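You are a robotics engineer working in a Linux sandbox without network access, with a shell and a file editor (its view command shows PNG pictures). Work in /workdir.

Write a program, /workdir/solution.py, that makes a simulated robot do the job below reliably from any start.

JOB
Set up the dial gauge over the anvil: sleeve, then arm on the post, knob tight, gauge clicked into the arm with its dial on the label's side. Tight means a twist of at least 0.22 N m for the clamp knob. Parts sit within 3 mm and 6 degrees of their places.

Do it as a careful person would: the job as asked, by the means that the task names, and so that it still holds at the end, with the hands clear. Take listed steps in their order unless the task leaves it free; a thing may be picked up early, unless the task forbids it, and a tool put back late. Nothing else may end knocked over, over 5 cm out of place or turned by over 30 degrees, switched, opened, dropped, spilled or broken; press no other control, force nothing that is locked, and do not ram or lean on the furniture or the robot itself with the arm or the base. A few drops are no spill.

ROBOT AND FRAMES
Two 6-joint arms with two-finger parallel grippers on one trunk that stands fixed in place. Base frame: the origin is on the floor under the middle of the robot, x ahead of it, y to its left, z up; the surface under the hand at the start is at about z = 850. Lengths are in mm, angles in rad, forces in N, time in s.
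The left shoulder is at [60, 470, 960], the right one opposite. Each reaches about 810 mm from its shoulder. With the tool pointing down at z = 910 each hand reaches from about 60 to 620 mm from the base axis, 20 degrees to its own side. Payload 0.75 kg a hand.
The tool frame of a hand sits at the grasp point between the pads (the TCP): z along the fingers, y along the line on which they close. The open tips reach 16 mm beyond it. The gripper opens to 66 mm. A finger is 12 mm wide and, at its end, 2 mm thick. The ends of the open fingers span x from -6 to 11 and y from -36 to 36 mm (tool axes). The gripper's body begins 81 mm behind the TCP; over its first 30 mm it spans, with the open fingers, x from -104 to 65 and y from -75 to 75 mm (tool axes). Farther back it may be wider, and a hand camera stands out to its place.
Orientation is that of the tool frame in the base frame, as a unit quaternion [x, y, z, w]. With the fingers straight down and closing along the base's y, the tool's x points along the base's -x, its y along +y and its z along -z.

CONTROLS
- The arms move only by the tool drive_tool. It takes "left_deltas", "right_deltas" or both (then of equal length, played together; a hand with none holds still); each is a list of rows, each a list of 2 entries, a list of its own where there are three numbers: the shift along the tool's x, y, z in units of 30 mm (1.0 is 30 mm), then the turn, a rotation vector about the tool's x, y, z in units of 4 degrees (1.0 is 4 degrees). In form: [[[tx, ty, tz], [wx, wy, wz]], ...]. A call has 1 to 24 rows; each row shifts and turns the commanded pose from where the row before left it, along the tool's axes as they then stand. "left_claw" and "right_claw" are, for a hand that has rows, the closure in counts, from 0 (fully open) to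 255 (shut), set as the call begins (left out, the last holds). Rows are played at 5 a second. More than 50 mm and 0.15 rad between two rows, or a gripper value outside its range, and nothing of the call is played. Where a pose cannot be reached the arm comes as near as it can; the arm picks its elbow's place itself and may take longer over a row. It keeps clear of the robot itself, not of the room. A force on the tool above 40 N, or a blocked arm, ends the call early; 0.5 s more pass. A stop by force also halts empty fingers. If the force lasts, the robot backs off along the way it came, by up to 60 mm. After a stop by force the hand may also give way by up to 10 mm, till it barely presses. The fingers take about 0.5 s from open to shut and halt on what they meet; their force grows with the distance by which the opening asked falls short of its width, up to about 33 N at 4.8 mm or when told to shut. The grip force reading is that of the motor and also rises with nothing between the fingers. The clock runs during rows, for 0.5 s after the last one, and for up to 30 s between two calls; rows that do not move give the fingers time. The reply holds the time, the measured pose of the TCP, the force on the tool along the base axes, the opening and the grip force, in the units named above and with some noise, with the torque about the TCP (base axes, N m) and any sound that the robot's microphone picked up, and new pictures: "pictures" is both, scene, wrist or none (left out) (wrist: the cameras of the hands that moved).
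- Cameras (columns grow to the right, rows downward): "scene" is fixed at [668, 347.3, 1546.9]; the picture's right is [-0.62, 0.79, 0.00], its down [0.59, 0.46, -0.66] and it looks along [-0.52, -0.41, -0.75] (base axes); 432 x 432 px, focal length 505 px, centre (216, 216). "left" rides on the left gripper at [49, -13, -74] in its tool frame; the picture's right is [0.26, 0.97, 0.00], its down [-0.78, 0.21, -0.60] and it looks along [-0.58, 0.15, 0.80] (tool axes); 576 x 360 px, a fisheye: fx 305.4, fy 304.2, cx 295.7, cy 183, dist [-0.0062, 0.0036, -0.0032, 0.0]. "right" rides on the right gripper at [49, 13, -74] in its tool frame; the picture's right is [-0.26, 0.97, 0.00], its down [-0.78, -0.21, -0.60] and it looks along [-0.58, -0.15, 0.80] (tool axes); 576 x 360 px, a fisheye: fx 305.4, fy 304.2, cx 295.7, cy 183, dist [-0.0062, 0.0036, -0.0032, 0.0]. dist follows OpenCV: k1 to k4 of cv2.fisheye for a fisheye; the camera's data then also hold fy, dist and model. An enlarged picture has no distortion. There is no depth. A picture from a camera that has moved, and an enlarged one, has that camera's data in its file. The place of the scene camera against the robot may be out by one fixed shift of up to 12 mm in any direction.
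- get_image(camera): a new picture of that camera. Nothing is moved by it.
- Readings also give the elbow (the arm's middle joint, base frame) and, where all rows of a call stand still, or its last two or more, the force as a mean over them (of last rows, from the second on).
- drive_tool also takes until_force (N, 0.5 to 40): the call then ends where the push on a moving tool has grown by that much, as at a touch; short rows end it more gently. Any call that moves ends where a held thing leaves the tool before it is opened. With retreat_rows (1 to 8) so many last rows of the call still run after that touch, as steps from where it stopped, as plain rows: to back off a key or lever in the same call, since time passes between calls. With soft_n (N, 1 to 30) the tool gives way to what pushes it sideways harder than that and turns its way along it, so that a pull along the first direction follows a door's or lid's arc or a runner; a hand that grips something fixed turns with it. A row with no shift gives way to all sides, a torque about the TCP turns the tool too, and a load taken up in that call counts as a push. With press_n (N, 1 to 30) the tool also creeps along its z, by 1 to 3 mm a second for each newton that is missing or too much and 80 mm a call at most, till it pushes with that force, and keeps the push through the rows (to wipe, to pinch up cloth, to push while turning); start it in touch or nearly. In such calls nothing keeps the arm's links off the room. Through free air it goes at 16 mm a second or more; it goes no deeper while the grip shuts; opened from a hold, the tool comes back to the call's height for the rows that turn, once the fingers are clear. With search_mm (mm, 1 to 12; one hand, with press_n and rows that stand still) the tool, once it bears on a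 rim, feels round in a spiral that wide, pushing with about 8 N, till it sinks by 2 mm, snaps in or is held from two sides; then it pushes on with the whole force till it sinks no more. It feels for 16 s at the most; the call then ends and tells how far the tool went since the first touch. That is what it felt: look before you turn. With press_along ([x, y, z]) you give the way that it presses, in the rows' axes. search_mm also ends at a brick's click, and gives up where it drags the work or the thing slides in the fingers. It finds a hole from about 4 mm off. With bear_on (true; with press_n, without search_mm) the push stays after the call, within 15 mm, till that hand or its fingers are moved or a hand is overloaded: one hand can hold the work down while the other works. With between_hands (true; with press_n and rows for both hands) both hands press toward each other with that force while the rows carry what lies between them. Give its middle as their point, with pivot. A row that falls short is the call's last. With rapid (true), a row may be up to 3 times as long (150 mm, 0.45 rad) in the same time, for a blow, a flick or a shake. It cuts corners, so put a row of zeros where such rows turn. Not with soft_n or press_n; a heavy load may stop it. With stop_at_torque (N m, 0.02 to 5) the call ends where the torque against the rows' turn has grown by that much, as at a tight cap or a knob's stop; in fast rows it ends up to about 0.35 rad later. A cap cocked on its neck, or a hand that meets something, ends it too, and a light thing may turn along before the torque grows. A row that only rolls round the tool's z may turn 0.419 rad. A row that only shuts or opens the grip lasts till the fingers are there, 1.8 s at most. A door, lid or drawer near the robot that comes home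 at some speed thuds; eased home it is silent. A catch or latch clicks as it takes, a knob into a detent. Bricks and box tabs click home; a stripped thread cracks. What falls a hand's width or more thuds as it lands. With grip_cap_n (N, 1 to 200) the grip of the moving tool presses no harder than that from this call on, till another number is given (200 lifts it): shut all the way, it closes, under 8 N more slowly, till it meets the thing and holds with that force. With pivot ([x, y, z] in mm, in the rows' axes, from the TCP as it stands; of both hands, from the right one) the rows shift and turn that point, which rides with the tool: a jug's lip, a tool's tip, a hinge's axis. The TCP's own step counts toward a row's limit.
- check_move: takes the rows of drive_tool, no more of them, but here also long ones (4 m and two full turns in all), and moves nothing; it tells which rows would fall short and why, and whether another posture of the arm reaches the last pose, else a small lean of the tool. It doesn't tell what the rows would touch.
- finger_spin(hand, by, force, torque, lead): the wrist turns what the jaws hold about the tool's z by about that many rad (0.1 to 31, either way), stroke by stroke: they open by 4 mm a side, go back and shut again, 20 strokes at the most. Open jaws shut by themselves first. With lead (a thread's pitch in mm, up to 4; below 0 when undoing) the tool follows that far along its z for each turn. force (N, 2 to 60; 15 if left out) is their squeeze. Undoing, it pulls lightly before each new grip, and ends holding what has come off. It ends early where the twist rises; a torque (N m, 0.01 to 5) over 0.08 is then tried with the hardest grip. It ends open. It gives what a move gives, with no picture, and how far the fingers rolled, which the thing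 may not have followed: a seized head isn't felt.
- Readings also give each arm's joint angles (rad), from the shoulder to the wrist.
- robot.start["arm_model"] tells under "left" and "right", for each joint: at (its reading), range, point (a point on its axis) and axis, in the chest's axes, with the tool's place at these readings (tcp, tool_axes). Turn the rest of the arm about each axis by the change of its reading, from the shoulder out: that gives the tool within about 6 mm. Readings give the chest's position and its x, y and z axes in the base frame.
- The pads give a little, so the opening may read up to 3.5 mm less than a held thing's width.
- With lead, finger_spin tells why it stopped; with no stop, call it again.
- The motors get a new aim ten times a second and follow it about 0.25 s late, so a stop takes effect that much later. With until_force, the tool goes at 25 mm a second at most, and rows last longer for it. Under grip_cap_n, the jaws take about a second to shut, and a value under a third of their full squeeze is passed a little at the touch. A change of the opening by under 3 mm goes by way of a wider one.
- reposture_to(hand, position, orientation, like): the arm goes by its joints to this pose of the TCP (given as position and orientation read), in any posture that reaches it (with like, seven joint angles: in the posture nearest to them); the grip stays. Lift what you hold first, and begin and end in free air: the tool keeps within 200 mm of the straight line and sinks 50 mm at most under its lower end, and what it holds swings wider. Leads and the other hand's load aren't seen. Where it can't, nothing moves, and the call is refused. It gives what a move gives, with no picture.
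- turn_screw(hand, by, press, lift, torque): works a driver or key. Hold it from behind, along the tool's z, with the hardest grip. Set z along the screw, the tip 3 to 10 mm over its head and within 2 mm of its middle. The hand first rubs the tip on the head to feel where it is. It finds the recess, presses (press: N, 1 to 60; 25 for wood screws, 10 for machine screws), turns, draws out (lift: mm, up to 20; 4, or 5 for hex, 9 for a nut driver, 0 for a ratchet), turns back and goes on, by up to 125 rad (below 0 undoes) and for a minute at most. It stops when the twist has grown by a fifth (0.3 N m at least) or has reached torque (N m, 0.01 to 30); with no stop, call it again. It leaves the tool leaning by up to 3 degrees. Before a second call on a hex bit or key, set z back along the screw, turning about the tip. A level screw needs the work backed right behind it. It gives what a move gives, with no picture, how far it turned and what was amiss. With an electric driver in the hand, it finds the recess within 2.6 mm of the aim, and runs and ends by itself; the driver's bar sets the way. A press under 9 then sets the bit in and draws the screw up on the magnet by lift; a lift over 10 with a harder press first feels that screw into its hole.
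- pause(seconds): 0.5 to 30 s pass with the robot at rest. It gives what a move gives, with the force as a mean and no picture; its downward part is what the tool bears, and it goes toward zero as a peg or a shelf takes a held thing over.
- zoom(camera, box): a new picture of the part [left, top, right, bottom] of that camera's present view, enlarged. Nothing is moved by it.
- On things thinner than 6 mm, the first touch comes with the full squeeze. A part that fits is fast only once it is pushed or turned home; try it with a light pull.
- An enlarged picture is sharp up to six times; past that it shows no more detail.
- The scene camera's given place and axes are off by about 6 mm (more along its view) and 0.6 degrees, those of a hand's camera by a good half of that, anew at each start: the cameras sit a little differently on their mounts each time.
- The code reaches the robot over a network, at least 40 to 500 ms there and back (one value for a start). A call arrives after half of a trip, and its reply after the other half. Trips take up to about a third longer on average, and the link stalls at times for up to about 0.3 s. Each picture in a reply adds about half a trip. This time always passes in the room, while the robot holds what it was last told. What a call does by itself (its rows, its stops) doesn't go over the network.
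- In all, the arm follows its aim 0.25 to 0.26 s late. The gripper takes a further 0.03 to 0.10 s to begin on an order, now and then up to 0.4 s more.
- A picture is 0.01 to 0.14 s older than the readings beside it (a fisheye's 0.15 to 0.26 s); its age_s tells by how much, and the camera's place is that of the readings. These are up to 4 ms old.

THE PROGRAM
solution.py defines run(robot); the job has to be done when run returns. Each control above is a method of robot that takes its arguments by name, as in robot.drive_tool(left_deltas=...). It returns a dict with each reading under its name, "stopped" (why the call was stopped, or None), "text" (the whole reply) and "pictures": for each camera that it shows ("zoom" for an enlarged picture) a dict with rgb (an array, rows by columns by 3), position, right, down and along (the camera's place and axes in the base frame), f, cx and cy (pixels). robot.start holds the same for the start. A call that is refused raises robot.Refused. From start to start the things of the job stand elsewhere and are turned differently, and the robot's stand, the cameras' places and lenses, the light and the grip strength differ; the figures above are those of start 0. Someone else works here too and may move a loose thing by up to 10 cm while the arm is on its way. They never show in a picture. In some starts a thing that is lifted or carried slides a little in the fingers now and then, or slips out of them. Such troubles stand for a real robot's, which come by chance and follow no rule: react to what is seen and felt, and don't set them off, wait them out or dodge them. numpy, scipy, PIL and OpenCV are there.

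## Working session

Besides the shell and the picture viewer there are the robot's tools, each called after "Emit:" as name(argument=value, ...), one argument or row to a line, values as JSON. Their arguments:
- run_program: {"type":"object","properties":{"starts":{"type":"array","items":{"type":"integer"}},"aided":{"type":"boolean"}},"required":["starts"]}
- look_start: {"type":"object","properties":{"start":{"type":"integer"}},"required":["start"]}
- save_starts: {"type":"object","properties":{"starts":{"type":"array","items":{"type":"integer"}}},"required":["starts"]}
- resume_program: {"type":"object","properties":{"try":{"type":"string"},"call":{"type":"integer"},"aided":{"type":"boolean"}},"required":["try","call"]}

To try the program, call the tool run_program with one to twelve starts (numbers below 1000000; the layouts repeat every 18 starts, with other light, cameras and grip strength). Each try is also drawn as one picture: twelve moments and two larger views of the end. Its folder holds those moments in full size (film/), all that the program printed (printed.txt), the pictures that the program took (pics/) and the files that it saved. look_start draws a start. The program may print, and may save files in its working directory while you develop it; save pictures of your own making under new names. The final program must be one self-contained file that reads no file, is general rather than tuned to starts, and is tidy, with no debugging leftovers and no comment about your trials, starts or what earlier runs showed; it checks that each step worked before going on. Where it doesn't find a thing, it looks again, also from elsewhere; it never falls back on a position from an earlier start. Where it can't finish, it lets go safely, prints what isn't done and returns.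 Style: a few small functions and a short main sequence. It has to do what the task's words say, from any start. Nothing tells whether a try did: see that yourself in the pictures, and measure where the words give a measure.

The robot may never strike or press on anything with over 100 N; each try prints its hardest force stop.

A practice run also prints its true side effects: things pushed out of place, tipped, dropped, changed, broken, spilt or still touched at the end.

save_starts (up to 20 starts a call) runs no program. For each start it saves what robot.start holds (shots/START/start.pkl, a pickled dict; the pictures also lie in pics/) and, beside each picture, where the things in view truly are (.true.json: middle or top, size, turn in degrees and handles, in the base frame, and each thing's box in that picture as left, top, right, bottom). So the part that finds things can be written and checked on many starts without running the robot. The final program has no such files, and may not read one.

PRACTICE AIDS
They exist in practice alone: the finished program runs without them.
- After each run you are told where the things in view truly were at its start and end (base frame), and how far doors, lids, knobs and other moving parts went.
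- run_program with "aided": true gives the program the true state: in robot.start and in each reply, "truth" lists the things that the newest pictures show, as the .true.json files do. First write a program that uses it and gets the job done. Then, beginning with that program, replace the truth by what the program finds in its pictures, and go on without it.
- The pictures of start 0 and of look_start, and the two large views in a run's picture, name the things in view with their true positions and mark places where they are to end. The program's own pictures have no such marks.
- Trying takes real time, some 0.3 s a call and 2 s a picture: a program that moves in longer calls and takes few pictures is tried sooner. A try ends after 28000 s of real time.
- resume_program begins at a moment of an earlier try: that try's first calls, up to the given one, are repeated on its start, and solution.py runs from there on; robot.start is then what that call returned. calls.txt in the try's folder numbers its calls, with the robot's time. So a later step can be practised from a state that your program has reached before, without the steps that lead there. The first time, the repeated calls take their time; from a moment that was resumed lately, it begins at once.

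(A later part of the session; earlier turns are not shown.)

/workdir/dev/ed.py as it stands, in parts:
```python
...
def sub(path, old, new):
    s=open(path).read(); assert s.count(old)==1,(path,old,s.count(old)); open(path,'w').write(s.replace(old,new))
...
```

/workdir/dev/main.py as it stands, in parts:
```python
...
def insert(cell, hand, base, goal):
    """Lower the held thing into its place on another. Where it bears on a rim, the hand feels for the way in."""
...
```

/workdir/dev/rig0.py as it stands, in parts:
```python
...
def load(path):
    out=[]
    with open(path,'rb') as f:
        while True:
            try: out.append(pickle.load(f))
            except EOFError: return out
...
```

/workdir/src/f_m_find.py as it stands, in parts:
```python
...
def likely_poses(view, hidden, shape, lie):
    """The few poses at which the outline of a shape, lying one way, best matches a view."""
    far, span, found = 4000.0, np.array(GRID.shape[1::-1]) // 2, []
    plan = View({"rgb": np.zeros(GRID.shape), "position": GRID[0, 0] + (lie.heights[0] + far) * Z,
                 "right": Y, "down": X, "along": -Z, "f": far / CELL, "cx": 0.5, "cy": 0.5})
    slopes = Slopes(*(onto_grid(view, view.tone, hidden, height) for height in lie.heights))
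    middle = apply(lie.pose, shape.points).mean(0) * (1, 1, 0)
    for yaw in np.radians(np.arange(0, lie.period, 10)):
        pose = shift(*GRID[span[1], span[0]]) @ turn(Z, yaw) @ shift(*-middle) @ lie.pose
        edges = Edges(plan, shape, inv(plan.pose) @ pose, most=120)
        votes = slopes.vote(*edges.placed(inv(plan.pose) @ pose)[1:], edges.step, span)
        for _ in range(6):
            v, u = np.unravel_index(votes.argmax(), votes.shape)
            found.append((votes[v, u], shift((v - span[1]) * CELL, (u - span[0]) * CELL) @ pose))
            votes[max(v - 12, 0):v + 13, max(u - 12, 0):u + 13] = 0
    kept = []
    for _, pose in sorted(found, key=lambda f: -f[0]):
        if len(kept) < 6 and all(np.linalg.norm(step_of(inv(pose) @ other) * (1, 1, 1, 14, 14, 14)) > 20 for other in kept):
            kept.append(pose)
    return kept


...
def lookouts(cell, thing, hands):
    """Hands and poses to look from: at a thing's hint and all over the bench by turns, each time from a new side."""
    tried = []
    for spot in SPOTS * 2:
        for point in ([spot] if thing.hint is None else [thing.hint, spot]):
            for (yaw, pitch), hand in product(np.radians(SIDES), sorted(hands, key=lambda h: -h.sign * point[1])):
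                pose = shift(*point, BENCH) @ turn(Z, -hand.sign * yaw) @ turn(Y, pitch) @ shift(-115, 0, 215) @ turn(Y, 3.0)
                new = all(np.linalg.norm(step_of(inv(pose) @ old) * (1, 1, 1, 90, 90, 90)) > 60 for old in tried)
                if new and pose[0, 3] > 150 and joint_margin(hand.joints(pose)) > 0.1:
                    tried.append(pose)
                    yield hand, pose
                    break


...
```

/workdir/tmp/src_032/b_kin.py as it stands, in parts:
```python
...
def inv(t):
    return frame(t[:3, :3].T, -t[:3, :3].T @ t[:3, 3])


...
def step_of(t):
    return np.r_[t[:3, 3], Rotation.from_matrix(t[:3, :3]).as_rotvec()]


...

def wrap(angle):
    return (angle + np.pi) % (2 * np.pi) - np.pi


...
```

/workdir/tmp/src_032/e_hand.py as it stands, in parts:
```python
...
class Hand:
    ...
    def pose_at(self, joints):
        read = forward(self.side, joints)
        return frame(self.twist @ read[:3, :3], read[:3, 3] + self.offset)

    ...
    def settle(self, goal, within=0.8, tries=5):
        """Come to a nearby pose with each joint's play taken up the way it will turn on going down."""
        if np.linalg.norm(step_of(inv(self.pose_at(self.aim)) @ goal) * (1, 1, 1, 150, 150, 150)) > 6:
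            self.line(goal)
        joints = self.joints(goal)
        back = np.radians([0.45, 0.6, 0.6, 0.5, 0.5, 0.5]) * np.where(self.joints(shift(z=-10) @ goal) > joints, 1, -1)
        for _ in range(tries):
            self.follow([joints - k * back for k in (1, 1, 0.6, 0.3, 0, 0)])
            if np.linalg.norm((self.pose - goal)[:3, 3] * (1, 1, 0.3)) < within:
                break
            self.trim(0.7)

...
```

```bash
cd /workdir; cat src/g_plan.py src/h_steps.py
```

```text
# ---------------------------------------------------------------- choosing a hand, a grasp and a way

HOVER = 55.0
# A hand and a grasp, the thing's pose in the tool's frame, what it is put into (None for the bench), and its pose on that.
Move = namedtuple("Move", "merit thing hand grasp grip base place")
NO_MOVE = Move(-np.inf, *[None] * 6)


def clearance(tool, opening, points):
    """The least distance from the hand at a pose to some points."""
    points = apply(inv(tool), points)
    points = points[(np.abs(points - (-20, 0, -60)) < (105, 95, 100)).all(1)]
    return min(lump.distance(points) for lump in gripper(opening))


def merit(hand, tool, opening, obstacles, rise):
    """How well a hand can come down to a pose from so far above it; -inf if it can't."""
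    if any((lump.corners @ tool[2, :3]).min() + tool[2, 3] < BENCH + (10 if k > 1 else 0.5) for k, lump in enumerate(gripper(opening))):
        return -np.inf
    margin = min(joint_margin(hand.joints(shift(z=z) @ tool)) for z in (0, rise))
    if margin < 0.04:
        return -np.inf
    room = min(clearance(shift(z=z) @ tool, opening, obstacles) for z in (0, rise / 3, rise * 2 / 3, rise))
    return -np.inf if room < 0.5 else 12 * np.log(min(room, 12) / 12) + 40 * min(margin - 0.25, 0)


def grasp_merit(hand, tool, grasp, obstacles, rise):
    """As merit, for a grasp: its fingers must not close on anything else."""
    score = merit(hand, tool, grasp.opening, obstacles, rise)
    return -np.inf if score == -np.inf or clearance(tool, grasp.width, obstacles) < 0.5 else score + grasp.worth / 2


def outlook(hand, tool, points, hiders):
    """The share of some points that the camera of a hand at a pose sees past some shapes in the tool's frame."""
    points = apply(inv(tool @ hand.mount), points)
    rays = points / np.maximum(points[:, 2:], 1)
    clear = first_hits([(shape, inv(hand.mount) @ at) for shape, at in hiders], rays)[0] > points[:, 2] - 4
    return np.mean(clear & (np.abs(rays[:, :2]) < 0.6).all(1))


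def holds(thing, pose, ways, obstacles, rise=HOVER):
    """Those of some ways (hand, number of the grasp) that can hold a thing at a pose: the merit and the pose's best twin."""
    found, twins = {}, thing.twins if abs(pose[2, 2]) > 0.999 else thing.twins[:1]
    for hand, k in ways:
        grasp = thing.grasps[k]
        best = best_of((grasp_merit(hand, pose @ twin @ grasp.tool, grasp, obstacles, rise), pose @ twin) for twin in twins)
        if best[0] > -np.inf:
            found[hand, k] = best[0] - 12 * sum(apart(best[1] @ grasp.tool, tool, 50) < 25 for tool in thing.failed), best[1]
    return found


def best_ways(table):
    """The best few ways for each hand."""
    ranked = sorted(table, key=lambda way: -table[way][0])
    return [way for side in ("left", "right") for way in [w for w in ranked if w[0].side == side][:24]]


def link(thing, start, here, there, base):
    """The best move from a pose to another with a way that holds the thing at both."""
    moves = [NO_MOVE]
    for hand, k in (way for way in here if way in there):
        (a, picked), (b, placed) = here[hand, k], there[hand, k]
        twin = inv(picked) @ start
        place = (inv(base.pose) @ placed if base else placed) @ twin
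        moves.append(Move(a + b, thing, hand, thing.grasps[k], inv(thing.grasps[k].tool) @ twin, base, place))
    return max(moves, key=lambda move: move.merit)


def stations(cell, thing, lyings):
    """Poses at which a thing can be left, each with what it is put into: the free bench before the arms, and the rest."""
    room, others = cell.room(), cKDTree(cell.obstacles(thing)[:, :2])
    for x, y, lying in product(range(260, 400, 25), range(-160, 161, 40), lyings):
        for spin in spins(1 if len(thing.twins) > 1 and abs(lying[2, 2]) > 0.999 else 12):
            spot = shift(x, y, BENCH) @ spin
            points = apply(spot, np.vstack([thing.cloud, apply(lying, thing.cloud)]))[:, :2]
            cells = np.rint((points - GRID[0, 0, :2]) / CELL).astype(int)
            if room[cells[:, 0], cells[:, 1]].min() > 10 and others.query(points)[0].min() > 22:
                yield spot @ lying, None
    if thing is cell.gauge and cell.rest.pose is not None:
        yield from ((cell.rest.pose @ IN_REST @ spin, cell.rest) for spin in spins(24))


def in_sight(table, part, base):
    """The ways to put a part into another thing, marked down where they hide that or the plunger from the camera."""
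    target, plunger = apply(base.pose, base.cloud[::8]), part.cloud[part.cloud[:, 2] < -40]
    for (hand, k), (score, pose) in table.items():
        grasp = part.grasps[k]
        hiders = [(part.shape, inv(grasp.tool)), (Shape(*gripper(grasp.width)[:4]), np.eye(4))]
        score += 60 * min(outlook(hand, shift(z=part.mouth + 4) @ pose @ grasp.tool, target, hiders) - 0.35, 0)
        if len(plunger):
            score += 50 * min(outlook(hand, grasp.tool, plunger, hiders) - 0.6, 0)
        table[hand, k] = score, pose
    return table


def seatings(cell, part):
    """The ways to put a part on its seat."""
    ways = [(hand, k) for hand in cell.hands for k, grasp in enumerate(part.grasps) if grasp.fits]
    return in_sight(holds(part, cell.stand.pose @ part.seat, ways, cell.obstacles(part), part.mouth + 20), part, cell.stand)


def tippings(cell, part, ways, obstacles):
    """The ways to tip a fallen part toward its feet, each at its best place."""
    table = {}
    for pose, _ in stations(cell, part, part.lie(part.pose).tipped):
        for way, found in holds(part, pose, ways, obstacles).items():
            table[way] = best_of([table.get(way, found), found])
    return table


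def plan(cell, part, clutter, direct=True):
    """The best move of a part toward its seat, or toward its feet: straight there, or first to where it can be taken anew."""
    obstacles, ways = np.vstack([cell.obstacles(part), clutter]), list(product(cell.hands, range(len(part.grasps))))
    here, lie = holds(part, part.pose, ways, obstacles), part.lie(part.pose)
    goal, there = (None, tippings(cell, part, ways, obstacles)) if lie.tipped else (cell.stand, seatings(cell, part))
    best = link(part, part.pose, here, there, goal) if direct else NO_MOVE
    if best.merit > (-50 if lie.tipped else -22) or not here:
        return best
    for pose, base in stations(cell, part, [other.pose for other in part.lies if other is lie or part is cell.gauge]):
        leaving = holds(part, pose, best_ways(here), obstacles)
        first = link(part, part.pose, here, in_sight(leaving, part, base) if base else leaving, base)
        if first.merit > best.merit + 12:
            second = link(part, pose, holds(part, pose, best_ways(there), obstacles), there, goal)
            onward = max(second.merit, -200 - np.linalg.norm(pose[:2, 3] - (300, -60)) / 5) - (20 if base else 12)
            best = max(best, first._replace(merit=first.merit + onward), key=lambda move: move.merit)
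    return best


def next_move(cell, part):
    """A move of the part, or if it is hemmed in, a move that takes a neighbour out of the way."""
    neighbours = [t for t in cell.neighbours(part) if t.grasps]
    for clutter in (cell.clutter(), np.empty((0, 3))):
        for thing in [part] + neighbours:
            move = plan(cell, thing, clutter, thing is part)
            if move.hand:
                return move
    part.lose()
    raise Trouble(f"neither hand can take the {part.name}")


def vantage(cell, hand, thing, tool):
    """A pose back from the given one, and turned like it, from which the hand's camera sees most of a thing."""
    lumps = np.vstack([lump.corners for lump in gripper(OPEN)] + ([apply(hand.grip, hand.held.cloud)] if hand.held else []))
    hiders = [(hand.fingers()[0], np.eye(4))] + ([(hand.held.shape, hand.grip)] if hand.held else [])
    points, low = apply(thing.pose, thing.cloud[::8]), cell.obstacles(hand.held)[:, 2].max() + 14

    def worth(pose):
        if joint_margin(hand.joints(pose)) < 0.03 or apply(pose, lumps)[:, 2].min() < low:
            return -1.0
        return outlook(hand, pose, points, hiders) - np.linalg.norm((pose - tool)[:3, 3]) / 600
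    steps = (-60, -30, 0, 30, 60)
    return max((shift(x, y, z) @ tool for x in steps for y in steps for z in (20, 50, 80, 110)), key=worth)


# ---------------------------------------------------------------- handling

def park(cell, hand):
    home = frame(at=(230, 380 * hand.sign, 1080)) @ turn(Y, np.pi)
    if np.linalg.norm(hand.pose[:3, 3] - home[:3, 3]) > 40:
        hand.travel(home, cell.level())


def go(cell, hand, goal, opening=None):
    """Take a hand to a pose, with the other one out of its way."""
    for other in cell.hands:
        if other is not hand:
            park(cell, other)
    hand.travel(goal, cell.level(), opening)


def miss(pose, goal):
    """How far a pose is to the side of a goal and above it, and by what angle it is turned from it."""
    return np.linalg.norm((pose - goal)[:2, 3]), (pose - goal)[2, 3], np.linalg.norm(step_of(inv(goal) @ pose)[3:])


def face(cell, hand, base, *accuracy):
    """Look, and correct the hand's pose by a thing that has to be in view."""
    view = cell.look(hand)
    if not cell.bearings(hand, view, base, *accuracy):
        base.lose()
        raise Trouble(f"the {base.name} is not where it was")
    return view


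def size_up(cell, move):
    """Look at the thing that is to be picked, and at what is near it. The result is the tool's pose for the grasp."""
    hand, thing = move.hand, move.thing
    view = cell.look(hand)
    cell.bearings(hand, view, cell.stand)
    if not (cell.track(hand, view, thing) and cell.bearings(hand, view, thing)):
        thing.lose()
        raise Trouble(f"the {thing.name} is not where it was")
    for other in cell.others(thing):
        if other is not cell.stand and np.linalg.norm((other.pose - thing.pose)[:2, 3]) < 130:
            cell.track(hand, view, other)
    tool = thing.pose @ inv(move.grip)
    if merit(hand, tool, move.grasp.opening, cell.obstacles(thing), HOVER) == -np.inf:
        raise Trouble(f"there is no room for that grasp of the {thing.name}")
    return tool


def pick(cell, move):
    hand, thing = move.hand, move.thing
    go(cell, hand, shift(z=HOVER) @ thing.pose @ inv(move.grip), move.grasp.opening)
    tool = size_up(cell, move)
    hand.settle(shift(z=26) @ tool, 1.5, 3)
    face(cell, hand, thing, (3, 2, 1, 2))
    hand.settle(shift(z=26) @ tool, 1.2, 3)
    hand.glide(tool)
    hand.jaws(0)
    if not -5 < hand.width - move.grasp.width < 3:
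        raise Trouble(f"the fingers missed the {thing.name}")
    hand.held, hand.grasp, hand.grip = thing, move.grasp, inv(hand.pose) @ thing.pose
    hand.glide(shift(z=HOVER) @ tool)
    cell.look(hand)


def release(hand, back=0.0):
    """Let go and rise, after drawing back along the fingers by so much."""
    hand.ease()
    hand.held, clear = None, hand.pose @ shift(z=-back)
    hand.jaws(hand.grasp.opening)
    if back:
        hand.line(clear, 4)
    hand.glide(shift(z=HOVER) @ clear)


def put_down(cell, hand, goal):
    """Set the held thing on the bench. One that is set down tipped has to be found anew once it has settled."""
    thing = hand.held
    go(cell, hand, shift(z=HOVER) @ goal @ inv(hand.grip))
    cell.bearings(hand, cell.look(hand), cell.stand)
    hand.glide(shift(z=6) @ goal @ inv(hand.grip))
    hand.press(3)
    release(hand, 0 if thing.put(goal) else 24)
    if not thing.put(goal):
        thing.lose()


def line_up(cell, hand, base, goal):
    """Bring the held thing to a pose over another, by sight."""
    for _ in range(5):
        hand.settle(goal @ inv(hand.grip))
        face(cell, hand, base, *NEAR)
        aside, _, angle = miss(hand.held.pose, goal)
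        if aside < 0.9 and angle < 0.025:
            return
    if aside > 2.5 or angle > 0.06:
        raise Trouble(f"the {hand.held.name} cannot be lined up")


def insert(cell, hand, base, goal):
    """Lower the held thing into its place on another. Where it bears on a rim, the hand feels for the way in."""
    thing = hand.held
    over, clicks = shift(z=thing.mouth + 20) @ goal, thing is cell.gauge and base is cell.stand
    go(cell, hand, vantage(cell, hand, base, over @ inv(hand.grip)))
    face(cell, hand, base)
    hand.settle(over @ inv(hand.grip), 2, 2)
    face(cell, hand, base, (3, 3, 1, 1))
    for _ in range(4):
        line_up(cell, hand, base, shift(z=thing.mouth + 5) @ goal)
        hand.clicked = False
        hand.press(4, thing.mouth + 5)
        for _ in range(2):
            if miss(thing.pose, goal)[1] > 2.8 and not hand.clicked:
                hand.press(8, search_mm=3)
        for force in (12, 18, 25):
            if clicks and not hand.clicked and miss(thing.pose, goal)[1] < 10:
                hand.press(force)
        face(cell, hand, base, *NEAR)
        if hand.clicked if clicks else miss(thing.pose, goal)[1] < 2.8:
            return release(hand)
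        hand.ease()
        hand.glide(over @ inv(hand.grip))
        face(cell, hand, base)
    raise Trouble(f"the {thing.name} does not go in")


def inspect(cell, hand, part):
    """See where a part stands now that it is free."""
    go(cell, hand, vantage(cell, hand, part, hand.pose))
    if not cell.track(hand, face(cell, hand, cell.stand), part, (2, 3, 3, 3)):
        part.lose()
        raise Trouble(f"the {part.name} is not seen on the stand")


def seated(cell, part):
    off = step_of(inv(cell.stand.pose @ part.seat) @ part.pose)
    upright, turned = part.pose[2, 2] > np.cos(0.12), len(part.twins) == 1 and abs(off[5]) > 0.1
    fast = part is not cell.gauge or any(hand.clicked for hand in cell.hands)
    return np.linalg.norm(off[:3]) < 4 and upright and fast and not turned


def deliver(cell, hand, base, place):
    if base is None:
        put_down(cell, hand, place)
    else:
        insert(cell, hand, base, base.pose @ place)


def set_aside(cell, hand):
    """Leave the held thing wherever the hand has most room for that."""
    obstacles = np.vstack([cell.obstacles(hand.held), cell.clutter()])

    def worth(station):
        tool = station[0] @ inv(hand.grip)
        handy = merit(hand, shift(z=3) @ tool, hand.grasp.opening, obstacles, HOVER) - (20 if station[1] else 0)
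        return handy - (60 if hand.held.lie(station[0]).tipped else 0), joint_margin(hand.joints(tool)) > 0.05, -tool[2, 2]

    goal, base = max(stations(cell, hand.held, [lie.pose for lie in hand.held.lies]), key=worth, default=(None, None))
    if goal is None:
        raise Impasse(f"there is no room to put down the {hand.held.name}")
    deliver(cell, hand, base, inv(base.pose) @ goal if base else goal)


def fit_part(cell, part):
    """Bring a part to its seat, in as many moves as that takes."""
    for _ in range(9):
        find(cell, part)
        if part.pose is None:
            raise Impasse(f"the {part.name} was not found")
        if seated(cell, part):
            return
        move = next_move(cell, part)
        leaners = [t for t in cell.neighbours(move.thing) if 0.09 < np.arccos(np.abs(t.pose[2, :3]).max().round(6))]
        pick(cell, move)
        deliver(cell, move.hand, move.base, move.place)
        for thing in leaners:
            thing.lose()
        if move.base is cell.stand:
            inspect(cell, move.hand, part)
        survey(cell)
    raise Impasse(f"the {part.name} does not get to its seat")
```

```bash
cd /workdir; cat src/i_knob.py src/j_run.py; cat dev/ed.py; cat dev/sol_full.py; cat dev/devrun.py
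```

```text
# ---------------------------------------------------------------- screwing down the knob

STEP = np.radians(6)
AROUND_KNOB = 49


def longest_stroke(cell):
    """The hand, its grasp of the knob and the angles, a step apart, of the longest turn that can be made about the post."""
    obstacles, strokes, sector = cell.obstacles(None), [], np.radians(15)
    for hand, lean in product(cell.hands, LEANS):
        grasp = leaning(shift(z=20), lean, -4, along=0)
        merits = np.array([merit(hand, cell.stand.pose @ KNOB_SEAT @ turn(Z, -k * sector) @ grasp, AROUND_KNOB, obstacles, 40)
                           for k in range(24)] * 2)
        for first, count in product(range(24), range(6, 19)):
            worth = count + merits[first:first + count].mean() / 2 - abs(lean) / 6
            strokes.append((worth, hand, grasp, np.arange(first * sector, (first + count - 1) * sector, STEP)))
    worth, *stroke = max(strokes, key=lambda s: s[0])
    if worth == -np.inf:
        raise Impasse("neither hand can turn the knob")
    return stroke


def come_to_knob(cell, hand, tool, angles):
    """Bring the open fingers round the knob. The result is what the wrist's friction reads on a turn above it."""
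    go(cell, hand, vantage(cell, hand, cell.stand, tool(angles[0])), AROUND_KNOB)
    face(cell, hand, cell.stand)
    hand.line(tool(angles[0], 35))
    torques = []
    for angle in angles[2:12:2]:
        hand.line(tool(angle, 35))
        torques.append(hand.torque())
    hand.line(tool(angles[0], 35))
    face(cell, hand, cell.stand, (3, 3, 1, 1))
    hand.glide(tool(angles[0]))
    face(cell, hand, cell.stand, *NEAR)
    return torques


def wind(cell, hand, tool, angles, torques):
    """Turn the held knob, bearing down so that the stand holds still, and feel more often as the thread runs out.

    The result is the number of steps made, and whether the knob then binds.
    """
    done = 0
    for _ in angles:
        steps = angles[done:done + (5 if cell.turns_left > 0.4 else 1)]
        hand.follow([hand.joints(tool(angle, -6)) for angle in steps])
        done, cell.turns_left = done + len(steps), max(cell.turns_left - len(steps) * STEP / (2 * np.pi), 0)
        torques.append(hand.torque())
        binds = torques[-1] > np.median(torques) + 0.15
        if binds or done == len(angles):
            return done, binds


def pull_tight(hand, tool, angle, idle):
    """Turn on in half steps. True if the knob then takes well over the torque that is asked for."""
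    for k in range(1, 9):
        if hand.torque() < idle + 0.4:
            hand.line(tool(angle + k * STEP / 2, -8))
    return hand.torque() > idle + 0.33


def tighten(cell):
    """Screw the knob down stroke by stroke, till the wrist reads well over what its own friction gives."""
    hand, grasp, angles = longest_stroke(cell)

    def tool(angle, above=0.0):
        return cell.stand.pose @ KNOB_SEAT @ shift(z=THREAD * cell.turns_left / TURNS + above) @ turn(Z, -angle) @ grasp

    torques, tight = come_to_knob(cell, hand, tool, angles), False
    for _ in range(int((TURNS + 3) * 2 * np.pi / STEP / (len(angles) - 5))):
        hand.settle(tool(angles[0]), 1.0, 3)
        hand.jaws(0)
        if not 27 < hand.width < 36:
            raise Trouble("the fingers missed the knob")
        done, binds = wind(cell, hand, tool, angles[1:-4], torques)
        was_tight, tight = tight, binds and pull_tight(hand, tool, angles[done], np.median(torques))
        hand.jaws(AROUND_KNOB)
        if tight and (was_tight or cell.turns_left < 0.4):
            cell.turns_left = 0
            hand.glide(tool(angles[done + 2], HOVER))
            return hand
        hand.follow([hand.joints(tool(angle)) for angle in angles[done + 2 * binds::-1]])
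        if not cell.track(hand, cell.look(hand), cell.stand, (3, 0.3, 0.1, 1.5), 0.05):
            raise Trouble("the stand is not seen under the knob")
    raise Impasse("the knob does not come tight")


def check_clamp(cell, hand):
    """See that the knob is down, and how the clamped arm is turned within its play: the gauge's seat goes with that."""
    stand, arm, knob, sights = cell.stand, cell.arm, cell.knob, []
    go(cell, hand, vantage(cell, hand, stand, hand.pose), OPEN)
    cell.mount(arm, ARM_SEAT)
    view = face(cell, hand, stand)
    for part, seat in ((arm, ARM_SEAT), (knob, KNOB_SEAT)):
        cell.mount(part, None)
        part.pose = stand.pose @ seat
    cell.bearings(hand, view, stand, *NEAR)
    cell.track(hand, view, arm, (0.5, 0.5, 0.3, 3), 0)
    for height, spin in product((0, THREAD), spins(21)[:3]):
        knob.pose = stand.pose @ KNOB_SEAT @ shift(z=height) @ spin
        sights.append(cell.sight(hand, view, knob, doubt(knob.pose, 1, 1.5, 1, 10), 0))
    score, pose = best_of(sights)
    place = ARM_SEAT @ turn(Z, yaw_of(inv(stand.pose @ ARM_SEAT) @ arm.pose))
    cell.mount(knob, KNOB_SEAT)
    cell.mount(arm, place)
    cell.gauge.seat = place @ IN_ARM
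    height = miss(pose, stand.pose @ KNOB_SEAT)[1]
    if score > FOUND and height > THREAD / 2:
        cell.turns_left = TURNS * min(height / THREAD, 1)
        raise Trouble("the knob binds before it is down")


# ---------------------------------------------------------------- the job

def back_off(cell):
    """After a mishap: note what has slipped out of the hands, open those that are empty, and raise them."""
    for hand in cell.hands:
        hand.restart()
        if hand.held and hand.width < hand.grasp.width - 7:
            hand.held.lose()
            hand.held = None
        if not hand.held and hand.width < OPEN - 2:
            hand.jaws(hand.width + 12)
        if hand.pose[2, 3] < cell.level() + 20:
            hand.glide(shift(z=HOVER) @ hand.pose)


def persist(cell, step):
    """Do a step. After a mishap, find what was lost, set down what is held, and begin the step again."""
    for attempt in range(8):
        try:
            if attempt:
                back_off(cell)
            survey(cell)
            for hand in cell.hands:
                if hand.held:
                    set_aside(cell, hand)
            return step(cell)
        except Impasse:
            raise
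        except Trouble as trouble:
            print(f"Trying again: {trouble}.")
    raise Trouble("too many mishaps")


def withdraw(cell):
    """Leave the hands empty and clear of the work."""
    for hand in cell.hands:
        try:
            if hand.held:
                set_aside(cell, hand)
            park(cell, hand)
        except Trouble as trouble:
            print(f"The {hand.side} hand stays where it is: {trouble}.")


def fit_sleeve(cell):
    fit_part(cell, cell.sleeve)
    cell.mount(cell.sleeve, SLEEVE_SEAT)


def fit_arm(cell):
    fit_part(cell, cell.arm)
    cell.mount(cell.arm, ARM_SEAT @ DROOP)


def fit_knob(cell):
    fit_part(cell, cell.knob)
    cell.mount(cell.knob, cell.knob.seat)


def clamp(cell):
    check_clamp(cell, tighten(cell))


def fit_gauge(cell):
    fit_part(cell, cell.gauge)


def run(robot):
    cell = Cell(robot)
    todo = [("sleeve on the post", fit_sleeve), ("arm on the post", fit_arm), ("knob on its stud", fit_knob),
            ("knob tight", clamp), ("gauge clicked into the arm", fit_gauge)]
    try:
        while todo:
            persist(cell, todo[0][1])
            print(f"Done: {todo.pop(0)[0]}.")
    except Trouble as trouble:
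        print(f"Giving up, {trouble}. Not done: {', '.join(name for name, _ in todo)}.")
    withdraw(cell)
import os; os.chdir('/workdir')
def sub(path, old, new):
    s=open(path).read(); assert s.count(old)==1,(path,old,s.count(old)); open(path,'w').write(s.replace(old,new))
def between(path, a, b, new):
    s=open(path).read(); i=s.index(a); j=s.index(b,i) if b else len(s); open(path,'w').write(s[:i]+new+s[j:])
import sys; sys.path.insert(0,'/workdir/dev')
import devrun, main
def run(robot):
    main.run(devrun.hook(robot))
"""dev hooks: logging, overlays, checkpoints"""
import os,time,pickle,numpy as np,cv2,traceback
import main as M
from main import *
from rig0 import Log
import models0
np.set_printoptions(precision=1,suppress=True,linewidth=200,floatmode='fixed')
OUT=None; ROBOT=None; VERBOSE=[True]; TRUTH={}; CELL_=[None]
key={'gauge stand':'stand','gauge rest':'rest','height sleeve':'sleeve','gauge arm':'arm','clamp knob':'knob','dial gauge':'gauge'}
def say(*a):
    print(f'[{ROBOT.n}]',*a,file=OUT,flush=True)
def six(t): return step_of(t)*[1,1,1,57.3,57.3,57.3]
def extra(R):
    return ' | '.join(l for l in R['text'].split('\n') if not l.startswith(('left','right','t:','chest','truth','stopped')))[:300]
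def overlay(view,shape,p,others,ok):
    e=Edges(view,shape,p,others,most=3000)
    if not hasattr(view,'ov'): view.ov=view.rgb[...,::-1].copy()
    if len(e.points):
        for q,sg in zip(e.placed(p)[1],e.signed): cv2.circle(view.ov,tuple((q*16).astype(int)),12,((0,255,0) if sg else (255,0,255)) if ok else (0,0,255),-1,cv2.LINE_AA,4)
    cv2.imwrite(f'ov/{view.n:03d}.jpg',view.ov); return len(e.points)
def truth_of(name):
    t=TRUTH.get(name); return '' if t is None else f"true {t['centre']} yaw {t['yaw']} tilt {t['tilt']}"
def hook(robot,limit=2400):
    global OUT,ROBOT
    import signal
    def bark(*a): raise TimeoutError('dev watchdog')
    signal.signal(signal.SIGALRM,bark); signal.alarm(limit)
    OUT=open('out.txt','w'); ROBOT=Log(robot); os.makedirs('ov',exist_ok=True)
    last={}; fit0=M.fit; loc=M.locate
    def fit(view,shape,guess,spread,others=(),*a,**k):
        p,s=fit0(view,shape,guess,spread,others,*a,**k); last['r']=(p,s,others); return p,s
    def locate(view,shape,guess,spread,others,*a,**k):
        p,s=loc(view,shape,guess,spread,others,*a,**k); last['r']=(p,s,others); return p,s
    M.fit=fit; M.locate=locate
    sight=Cell.sight
    def sight2(self,hand,view,thing,*a):
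        last.clear(); before=thing.pose; r=sight(self,hand,view,thing,*a)
        if last:
            p,s,others=last['r']; n=overlay(view,thing.shape,p,others,r[0]>FITS)
            w=view.pose@p; c=hand.pose[:3,3]; d=np.r_[apply(w@inv(before),c)-c,six(w@inv(before))[3:]]
            say('  see',hand.side[0],thing.name,f'{s:.2f}',n,d,'' if r[0]>FITS else 'REJECTED')
        else: say('  see',hand.side[0],thing.name,'out of view')
        return r
    Cell.sight=sight2
    pic=Hand.picture
    def pic2(self):
        v=pic(self); v.n=ROBOT.n; cv2.imwrite(f'ov/{v.n:03d}.jpg',v.rgb[...,::-1]); return v
    Hand.picture=pic2
    drive=Hand.drive
    def drive2(self,rows,opening=None,**o):
        try: return drive(self,rows,opening,**o)
        finally:
            R=self.reply; s=self.side; r=R['stopped']; o.pop('press_along',0)
            for t in R.get('truth') or []:
                if t['name'] in key: TRUTH[key[t['name']]]=t
            say('   drive',s[0],len(rows),o or '',self.pose[:3,3],'err',self.read[:3,3]-forward(s,self.aim)[:3,3],'F',np.array(R[s+'_contact_force']),f'tq {self.torque():.2f} w',self.width,r or '',extra(R))
    Hand.drive=drive2
    scan0=M.scan; search0=M.search; sc={}
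    def search(*a):
        r=search0(*a); sc['s']=r[0]; return r
    M.search=search
    def scan(cell,hand,view,thing):
        t0=time.time(); p=scan0(cell,hand,view,thing)
        say('  scan',hand.side[0],thing.name,f"{sc['s']:.2f}",'-' if p is None else f'{p[:3,3]} {six(p)[3:]}','hint',thing.hint,f'{time.time()-t0:.0f}s')
        if p is not None: overlay(view,thing.shape,inv(view.pose)@p,cell.hiders(hand,view,thing),True)
        return p
    M.scan=scan
    def traced(name):
        f=getattr(M,name)
        def g(*a,**k):
            say(name.upper(),*[getattr(x,'name',getattr(x,'side','')) for x in a if isinstance(x,(Thing,Hand))])
            if name in('fit_part','tighten','check_clamp'): save(a[0],name+(getattr(a[1],'name','') if len(a)>1 else ''))
            try: r=f(*a,**k)
            except Trouble as t: say('TROUBLE',name,t); raise
            if name=='next_move':
                m=r; say(' ',m.thing.name,m.hand.side,f'{m.merit:.0f} open {m.grasp.opening} at',m.thing.pose[:3,3],'tool z',(m.thing.pose@inv(m.grip))[:3,2],'->',m.base.name if m.base else None,(gl:=m.base.pose@m.place if m.base else m.place)[:3,3],(gl@inv(m.grip))[:3,2],f'cpu {time.process_time():.0f}')
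            if name=='longest_stroke': say(' ',r[0].side,'lean',np.degrees(np.arccos(-r[1][2,2])).round(),np.degrees(r[2][[0,-1]]))
            return r
        setattr(M,name,g)
    sg0=M.scan_for_gauge
    def sg(*a):
        r=sg0(*a); sc['s']=r[0]; return r
    M.scan_for_gauge=sg
    ss0=M.scan_for_solid
    def ss(*a):
        r=ss0(*a); sc['s']=r[0]; return r
    M.scan_for_solid=ss
    for n in 'find_stand next_move pick put_down insert line_up release inspect set_aside fit_part tighten longest_stroke pull_tight check_clamp back_off'.split(): traced(n)
    seated0=M.seated
    def seated(cell,part):
        r=seated0(cell,part); o=six(inv(cell.stand.pose@part.seat)@part.pose)
        if np.linalg.norm(o[:3])<40: say('  seated',r,o,truth_of(part.name))
        return r
    M.seated=seated
    miss0=M.miss
    def miss(p,g):
        r=miss0(p,g); say(f'  miss {r[0]:.1f} up {r[1]:.1f} ang {np.degrees(r[2]):.1f}'); return r
    M.miss=miss
    return ROBOT
def all_truth(start):
    import json,glob
    d={}
    for f in glob.glob(f'/workdir/shots/{start%18}/pics/*.true.json'):
        j=json.load(open(f)); j=j if isinstance(j,list) else j.get('things',j.get('truth'))
        for t in j: d[t['name']]=t
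    return list(d.values())
def save(cell,name):
    d={'n':ROBOT.n,'things':{t.name:{k:v for k,v in vars(t).items() if k in('pose','hint','seat')} for t in cell.things},'turns_left':cell.turns_left,'mounted':{t.name:p for t,p in cell.mounted.items()},'chart':(cell.palest,cell.latest),
       'hands':[{k:(v.name if k=='held' and v else v) for k,v in vars(h).items() if k not in('robot','reply')} for h in cell.hands]}
    if not os.path.exists(f'ck_{name}.pkl'): pickle.dump(d,open(f'ck_{name}.pkl','wb')); say('checkpoint',name)
def restore(robot,run,name):
    import glob
    folder=glob.glob(f'/workdir/runs/{run}*')[0]; d=pickle.load(open(f'{folder}/ck_{name}.pkl','rb'))
    class R: start=pickle.load(open(f'/workdir/shots/0/start.pkl','rb'))
    cell=Cell(R); by={t.name:t for t in cell.things}
    if ROBOT: ROBOT.n=d['n']
    cell.palest,cell.latest=d['chart']; cell.turns_left=d['turns_left']
    for n,v in d['things'].items(): vars(by[n]).update(v)
    for n,p in d['mounted'].items(): cell.mount(by[n],p)
    for h,v in zip(cell.hands,d['hands']): vars(h).update(v); h.held=by.get(v['held']); h.robot=robot
    return cell
def force_drop(table):
    """dev only: let go of a part in mid-air once, to practise the recovery. table: start -> (name, axis, degrees, rise)"""
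    start=int(os.getcwd().split('start')[-1])
    if start not in table: return
    name,axis,deg,rise=table[start]; pick0=M.pick; done=[]
    def pick(cell,move):
        pick0(cell,move); h=move.hand
        if move.thing.name!=name or done: return
        done.append(1); say('FORCED DROP',name)
        opts=[shift(z=rise)@h.pose@turn(axis,np.radians(s*deg*k)) for k in(1,.7,.4,0) for s in(1,-1)]
        goal=next(g for g in opts if joint_margin(h.joints(g))>.05)
        h.line(shift(z=rise)@h.pose); h.line(goal); held=h.held; h.held=None
        h.jaws(66); h.jaws(0); h.held=held; h.jaws(0,1)
    M.pick=pick
```

```bash
cd /workdir; cat > tmp/e1.py <<'EOF'
import sys; sys.path.insert(0,'dev')
from ed import *
sub('src/b_kin.py','''def wrap(angle):''','''def apart(a, b, lever):
    """How far two poses are apart, with their turn counted at a lever."""
    return np.linalg.norm(step_of(inv(a) @ b) * (1, 1, 1, lever, lever, lever))


def wrap(angle):''')
sub('src/e_hand.py','np.linalg.norm(step_of(inv(self.pose_at(self.aim)) @ goal) * (1, 1, 1, 150, 150, 150)) > 6','apart(self.pose_at(self.aim), goal, 150) > 6')
sub('src/f_m_find.py','np.linalg.norm(step_of(inv(pose) @ other) * (1, 1, 1, 14, 14, 14)) > 20','apart(pose, other, 14) > 20')
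sub('src/f_m_find.py','np.linalg.norm(step_of(inv(pose) @ old) * (1, 1, 1, 90, 90, 90)) > 60','apart(pose, old, 90) > 60')
EOF
python3 tmp/e1.py && sh build.sh; cat dev/plan5.py; cat dev/dry.py
```

```text
"""planner over layouts: python3 dev/plan5.py 'starts'"""
from plan3 import *
def one(n):
    cell=make(n); chart(cell,n); out=[]
    if n==14: cell.gauge.pose=cell.gauge.pose@shift(z=-43)@turn(Y,np.pi)
    for t in cell.things[2:]:
        s=t.name+':'; t0=time.time()
        for leg in range(5):
            try: m=next_move(cell,t)
            except Trouble: s+=' NONE'; break
            goal=m.base.pose@m.place if m.base else m.place
            tool=m.thing.pose@inv(m.grip); obs=np.vstack([cell.obstacles(m.thing),cell.clutter()]); room=clearance(tool,m.grasp.opening,obs)
            s+=f" {m.thing.name if m.thing is not t else ''}{m.hand.side[0]}{m.merit:.0f}(room {min(room,99):.0f}/{min(clearance(tool,m.grasp.width,obs),99):.0f} {np.degrees(np.arccos(-tool[2,2])):.0f}/{np.degrees(np.arccos(-(goal@inv(m.grip))[2,2])):.0f})>"+(m.base.name if m.base else f'{goal[0,3]:.0f},{goal[1,3]:.0f}')
            if m.base is cell.stand: break
            m.thing.pose=goal
        cell.mount(t,t.seat); out.append(s.replace('>stand','')+f' {time.time()-t0:.0f}s')
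    return f'{n} '+' | '.join(out)
if __name__=='__main__':
    import multiprocessing as mp
    with mp.Pool(2) as p:
        for r in p.imap(one,eval(sys.argv[1])): print(r,flush=True)
"""dry run: ideal kinematic robot, sight stubbed. python3 dev/dry.py 'starts' [failrate]"""
import sys,os,time,pickle,random,io,contextlib,traceback; sys.path.insert(0,'/workdir/dev')
import main as M
from main import *
import plan1,plan3,devrun
class Fake:
    class Refused(Exception): pass
    def __init__(s,n):
        s.start=pickle.load(open(f'/workdir/shots/{n}/start.pkl','rb')); s.n=0; s.t=0; s.w={'left':66.,'right':66.}; s.turned=0
        s.P={k:frame(Rotation.from_quat(s.start[k+'_orientation']).as_matrix(),s.start[k+'_position']) for k in s.w}
    def drive_tool(s,**k):
        s.n+=1; side='left' if 'left_deltas' in k else 'right'; rows=k[side+'_deltas']; h=next(x for x in CELL[0].hands if x.side==side); c=CELL[0]
        assert 1<=len(rows)<=24; s.t+=len(rows)*.2+.7; stopped=None; heard=None; before=s.P[side]
        if side+'_claw' in k:
            o=66*(1-k[side+'_claw']/255); s.w[side]=o if o>1 else (LAST[0].grasp.width-1 if c.knob not in c.mounted or LAST[0].thing is c.gauge else 32)
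        for t,w in rows:
            t=np.array(t)*30; w=np.radians(w)*4
            if np.linalg.norm(t)>50 or np.linalg.norm(w)>.15: print('BIG ROW',np.linalg.norm(t),np.linalg.norm(w),[f.name for f in traceback.extract_stack()[-7:-2]],file=sys.stderr)
            if 'until_force' in k: stopped='touch'; break
            s.P[side]=rigid(s.P[side]@motion(np.r_[t,w]))
        if 'press_n' in k and h.held:
            dz=h.held.pose[2,3]-GOAL[0][2,3]; s.P[side]=shift(z=-dz)@s.P[side]
            if h.held is c.gauge and k['press_n']>10: heard='snap'
        if c.knob in c.mounted and s.w[side]<40 and not h.held: s.turned-=np.degrees(step_of(s.P[side]@inv(before))[5])
        tq=.1+np.clip((s.turned-6.05*360)*.04,0,.6)*(s.w[side]<40)
        r={side+'_position':s.P[side][:3,3],side+'_orientation':Rotation.from_matrix(s.P[side][:3,:3]).as_quat(),side+'_width':s.w[side],side+'_wrist_torque':tq*Z,'stopped':stopped}
        if heard: r['heard']=heard
        return r
CELL=[None]; LAST=[None]; GOAL=[None]; FAIL=float(sys.argv[2]) if len(sys.argv)>2 else 0
def one(n):
    random.seed(n+(int(sys.argv[3]) if len(sys.argv)>3 else 0)); R=Fake(n); true=plan1.make(n); plan3.chart(true,n)
    if n==14: true.gauge.pose=true.gauge.pose@shift(z=-43)@turn(Y,np.pi)
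    last={t.name:t.pose for t in true.things}
    init=Cell.__init__; saved={k:getattr(M,k) for k in('pick','deliver','scan')}; lose=Thing.lose
    def init2(s,robot): init(s,robot); CELL[0]=s; s.palest,s.latest=true.palest,true.latest
    def pick(cell,m): LAST[0]=m; return saved['pick'](cell,m)
    def deliver(cell,hand,base,place): GOAL[0]=base.pose@place if base else place; return saved['deliver'](cell,hand,base,place)
    def lose2(t):
        if t.pose is not None: last[t.name]=t.pose
        lose(t)
    class V:
        def __init__(s,h): s.pose=h.pose@h.mount
    Cell.__init__=init2; M.pick=pick; M.deliver=deliver; Thing.lose=lose2; M.scan=lambda cell,hand,view,thing: last[thing.name]
    Hand.picture=lambda h:V(h); Hand.calibrate=lambda h,v:setattr(h,"calibrated",1); Cell.chart=lambda *a:None
    def sight(c,hand,view,thing,*a):
        assert thing.pose is not None,thing.name
        return (0. if random.random()<FAIL else .9),thing.pose
    Cell.sight=sight
    out=io.StringIO(); t0=time.time()
    try:
        with contextlib.redirect_stdout(out): M.run(R)
    except Exception: out.write(traceback.format_exc())
    finally:
        Cell.__init__=init; Thing.lose=lose
        for k,v in saved.items(): setattr(M,k,v)
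    return f'{n}: {R.n} calls {R.t:.0f}s cpu {time.time()-t0:.0f} turned {R.turned/360:.2f} '+out.getvalue().replace('Done: ','').replace('\n',' ' if 'Traceback' not in out.getvalue() else '\n')
if __name__=='__main__':
    import multiprocessing as mp
    with mp.Pool(2) as p:
        for r in p.imap(one,eval(sys.argv[1])): print(r,flush=True)
```

```bash
cd /workdir; ls shots/6 shots/6/pics; python3 - <<'EOF'
import json,glob
d={}
for f in glob.glob('/workdir/shots/6/pics/*.true.json'):
    j=json.load(open(f)); j=j if isinstance(j,list) else j.get('things',j.get('truth'))
    for t in j: d[t['name']]=t
for t in d.values(): print({k:v for k,v in t.items() if k not in('box',)})
EOF
```

```text
shots/6:
pics
start.pkl

shots/6/pics:
000_left.json
000_left.png
000_left.true.json
000_right.json
000_right.png
000_right.true.json
000_scene.json
000_scene.png
000_scene.true.json
{'name': 'height sleeve', 'centre': [302.0, 0.0, 867.0], 'size': [34.0, 34.0, 35.0], 'yaw': 97.0, 'tilt': 0, 'foot_top_z': [850.0, 885.0]}
{'name': 'gauge arm', 'centre': [365.0, 232.0, 859.0], 'size': [99.0, 32.0, 18.0], 'yaw': -106.0, 'tilt': 0, 'foot_top_z': [850.0, 868.0]}
{'name': 'clamp knob', 'centre': [308.0, -56.0, 863.0], 'size': [34.0, 34.0, 27.0], 'yaw': -112.0, 'tilt': 0, 'foot_top_z': [850.0, 877.0]}
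{'name': 'dial gauge', 'centre': [492.0, -29.0, 860.0], 'size': [56.0, 21.0, 111.0], 'yaw': -33.0, 'tilt': 90, 'foot_top_z': [850.0, 871.0]}
{'name': 'gauge stand', 'centre': [455.0, 115.0, 902.0], 'size': [124.0, 84.0, 105.0], 'yaw': -90.0, 'tilt': 0, 'foot_top_z': [850.0, 955.0]}
{'name': 'gauge rest', 'centre': [440.0, -20.0, 876.0], 'size': [64.0, 64.0, 52.0], 'yaw': -90.0, 'tilt': 0, 'foot_top_z': [850.0, 902.0]}
{'name': 'parts scale tare button', 'centre': [564.0, 245.0, 869.0], 'handles': [[564.0, 245.0, 871.0]], 'moves': 'slides', 'axis': [0.0, 0.0, -1.0], 'now': -0.0, 'shut_open': [0.0, 2.0]}
{'name': 'lot card', 'centre': [585.0, 135.0, 851.0], 'size': [127.0, 76.0, 2.0], 'yaw': -86.0, 'tilt': 0, 'foot_top_z': [849.0, 853.0]}
{'name': 'ink pad', 'centre': [650.0, 0.0, 858.0], 'size': [110.0, 144.0, 16.0], 'yaw': -90.0, 'tilt': 0, 'foot_top_z': [850.0, 866.0]}
{'name': 'parts scale', 'centre': [650.0, 300.0, 859.0], 'size': [170.0, 220.0, 18.0], 'yaw': -90.0, 'tilt': 0, 'foot_top_z': [850.0, 868.0]}
```

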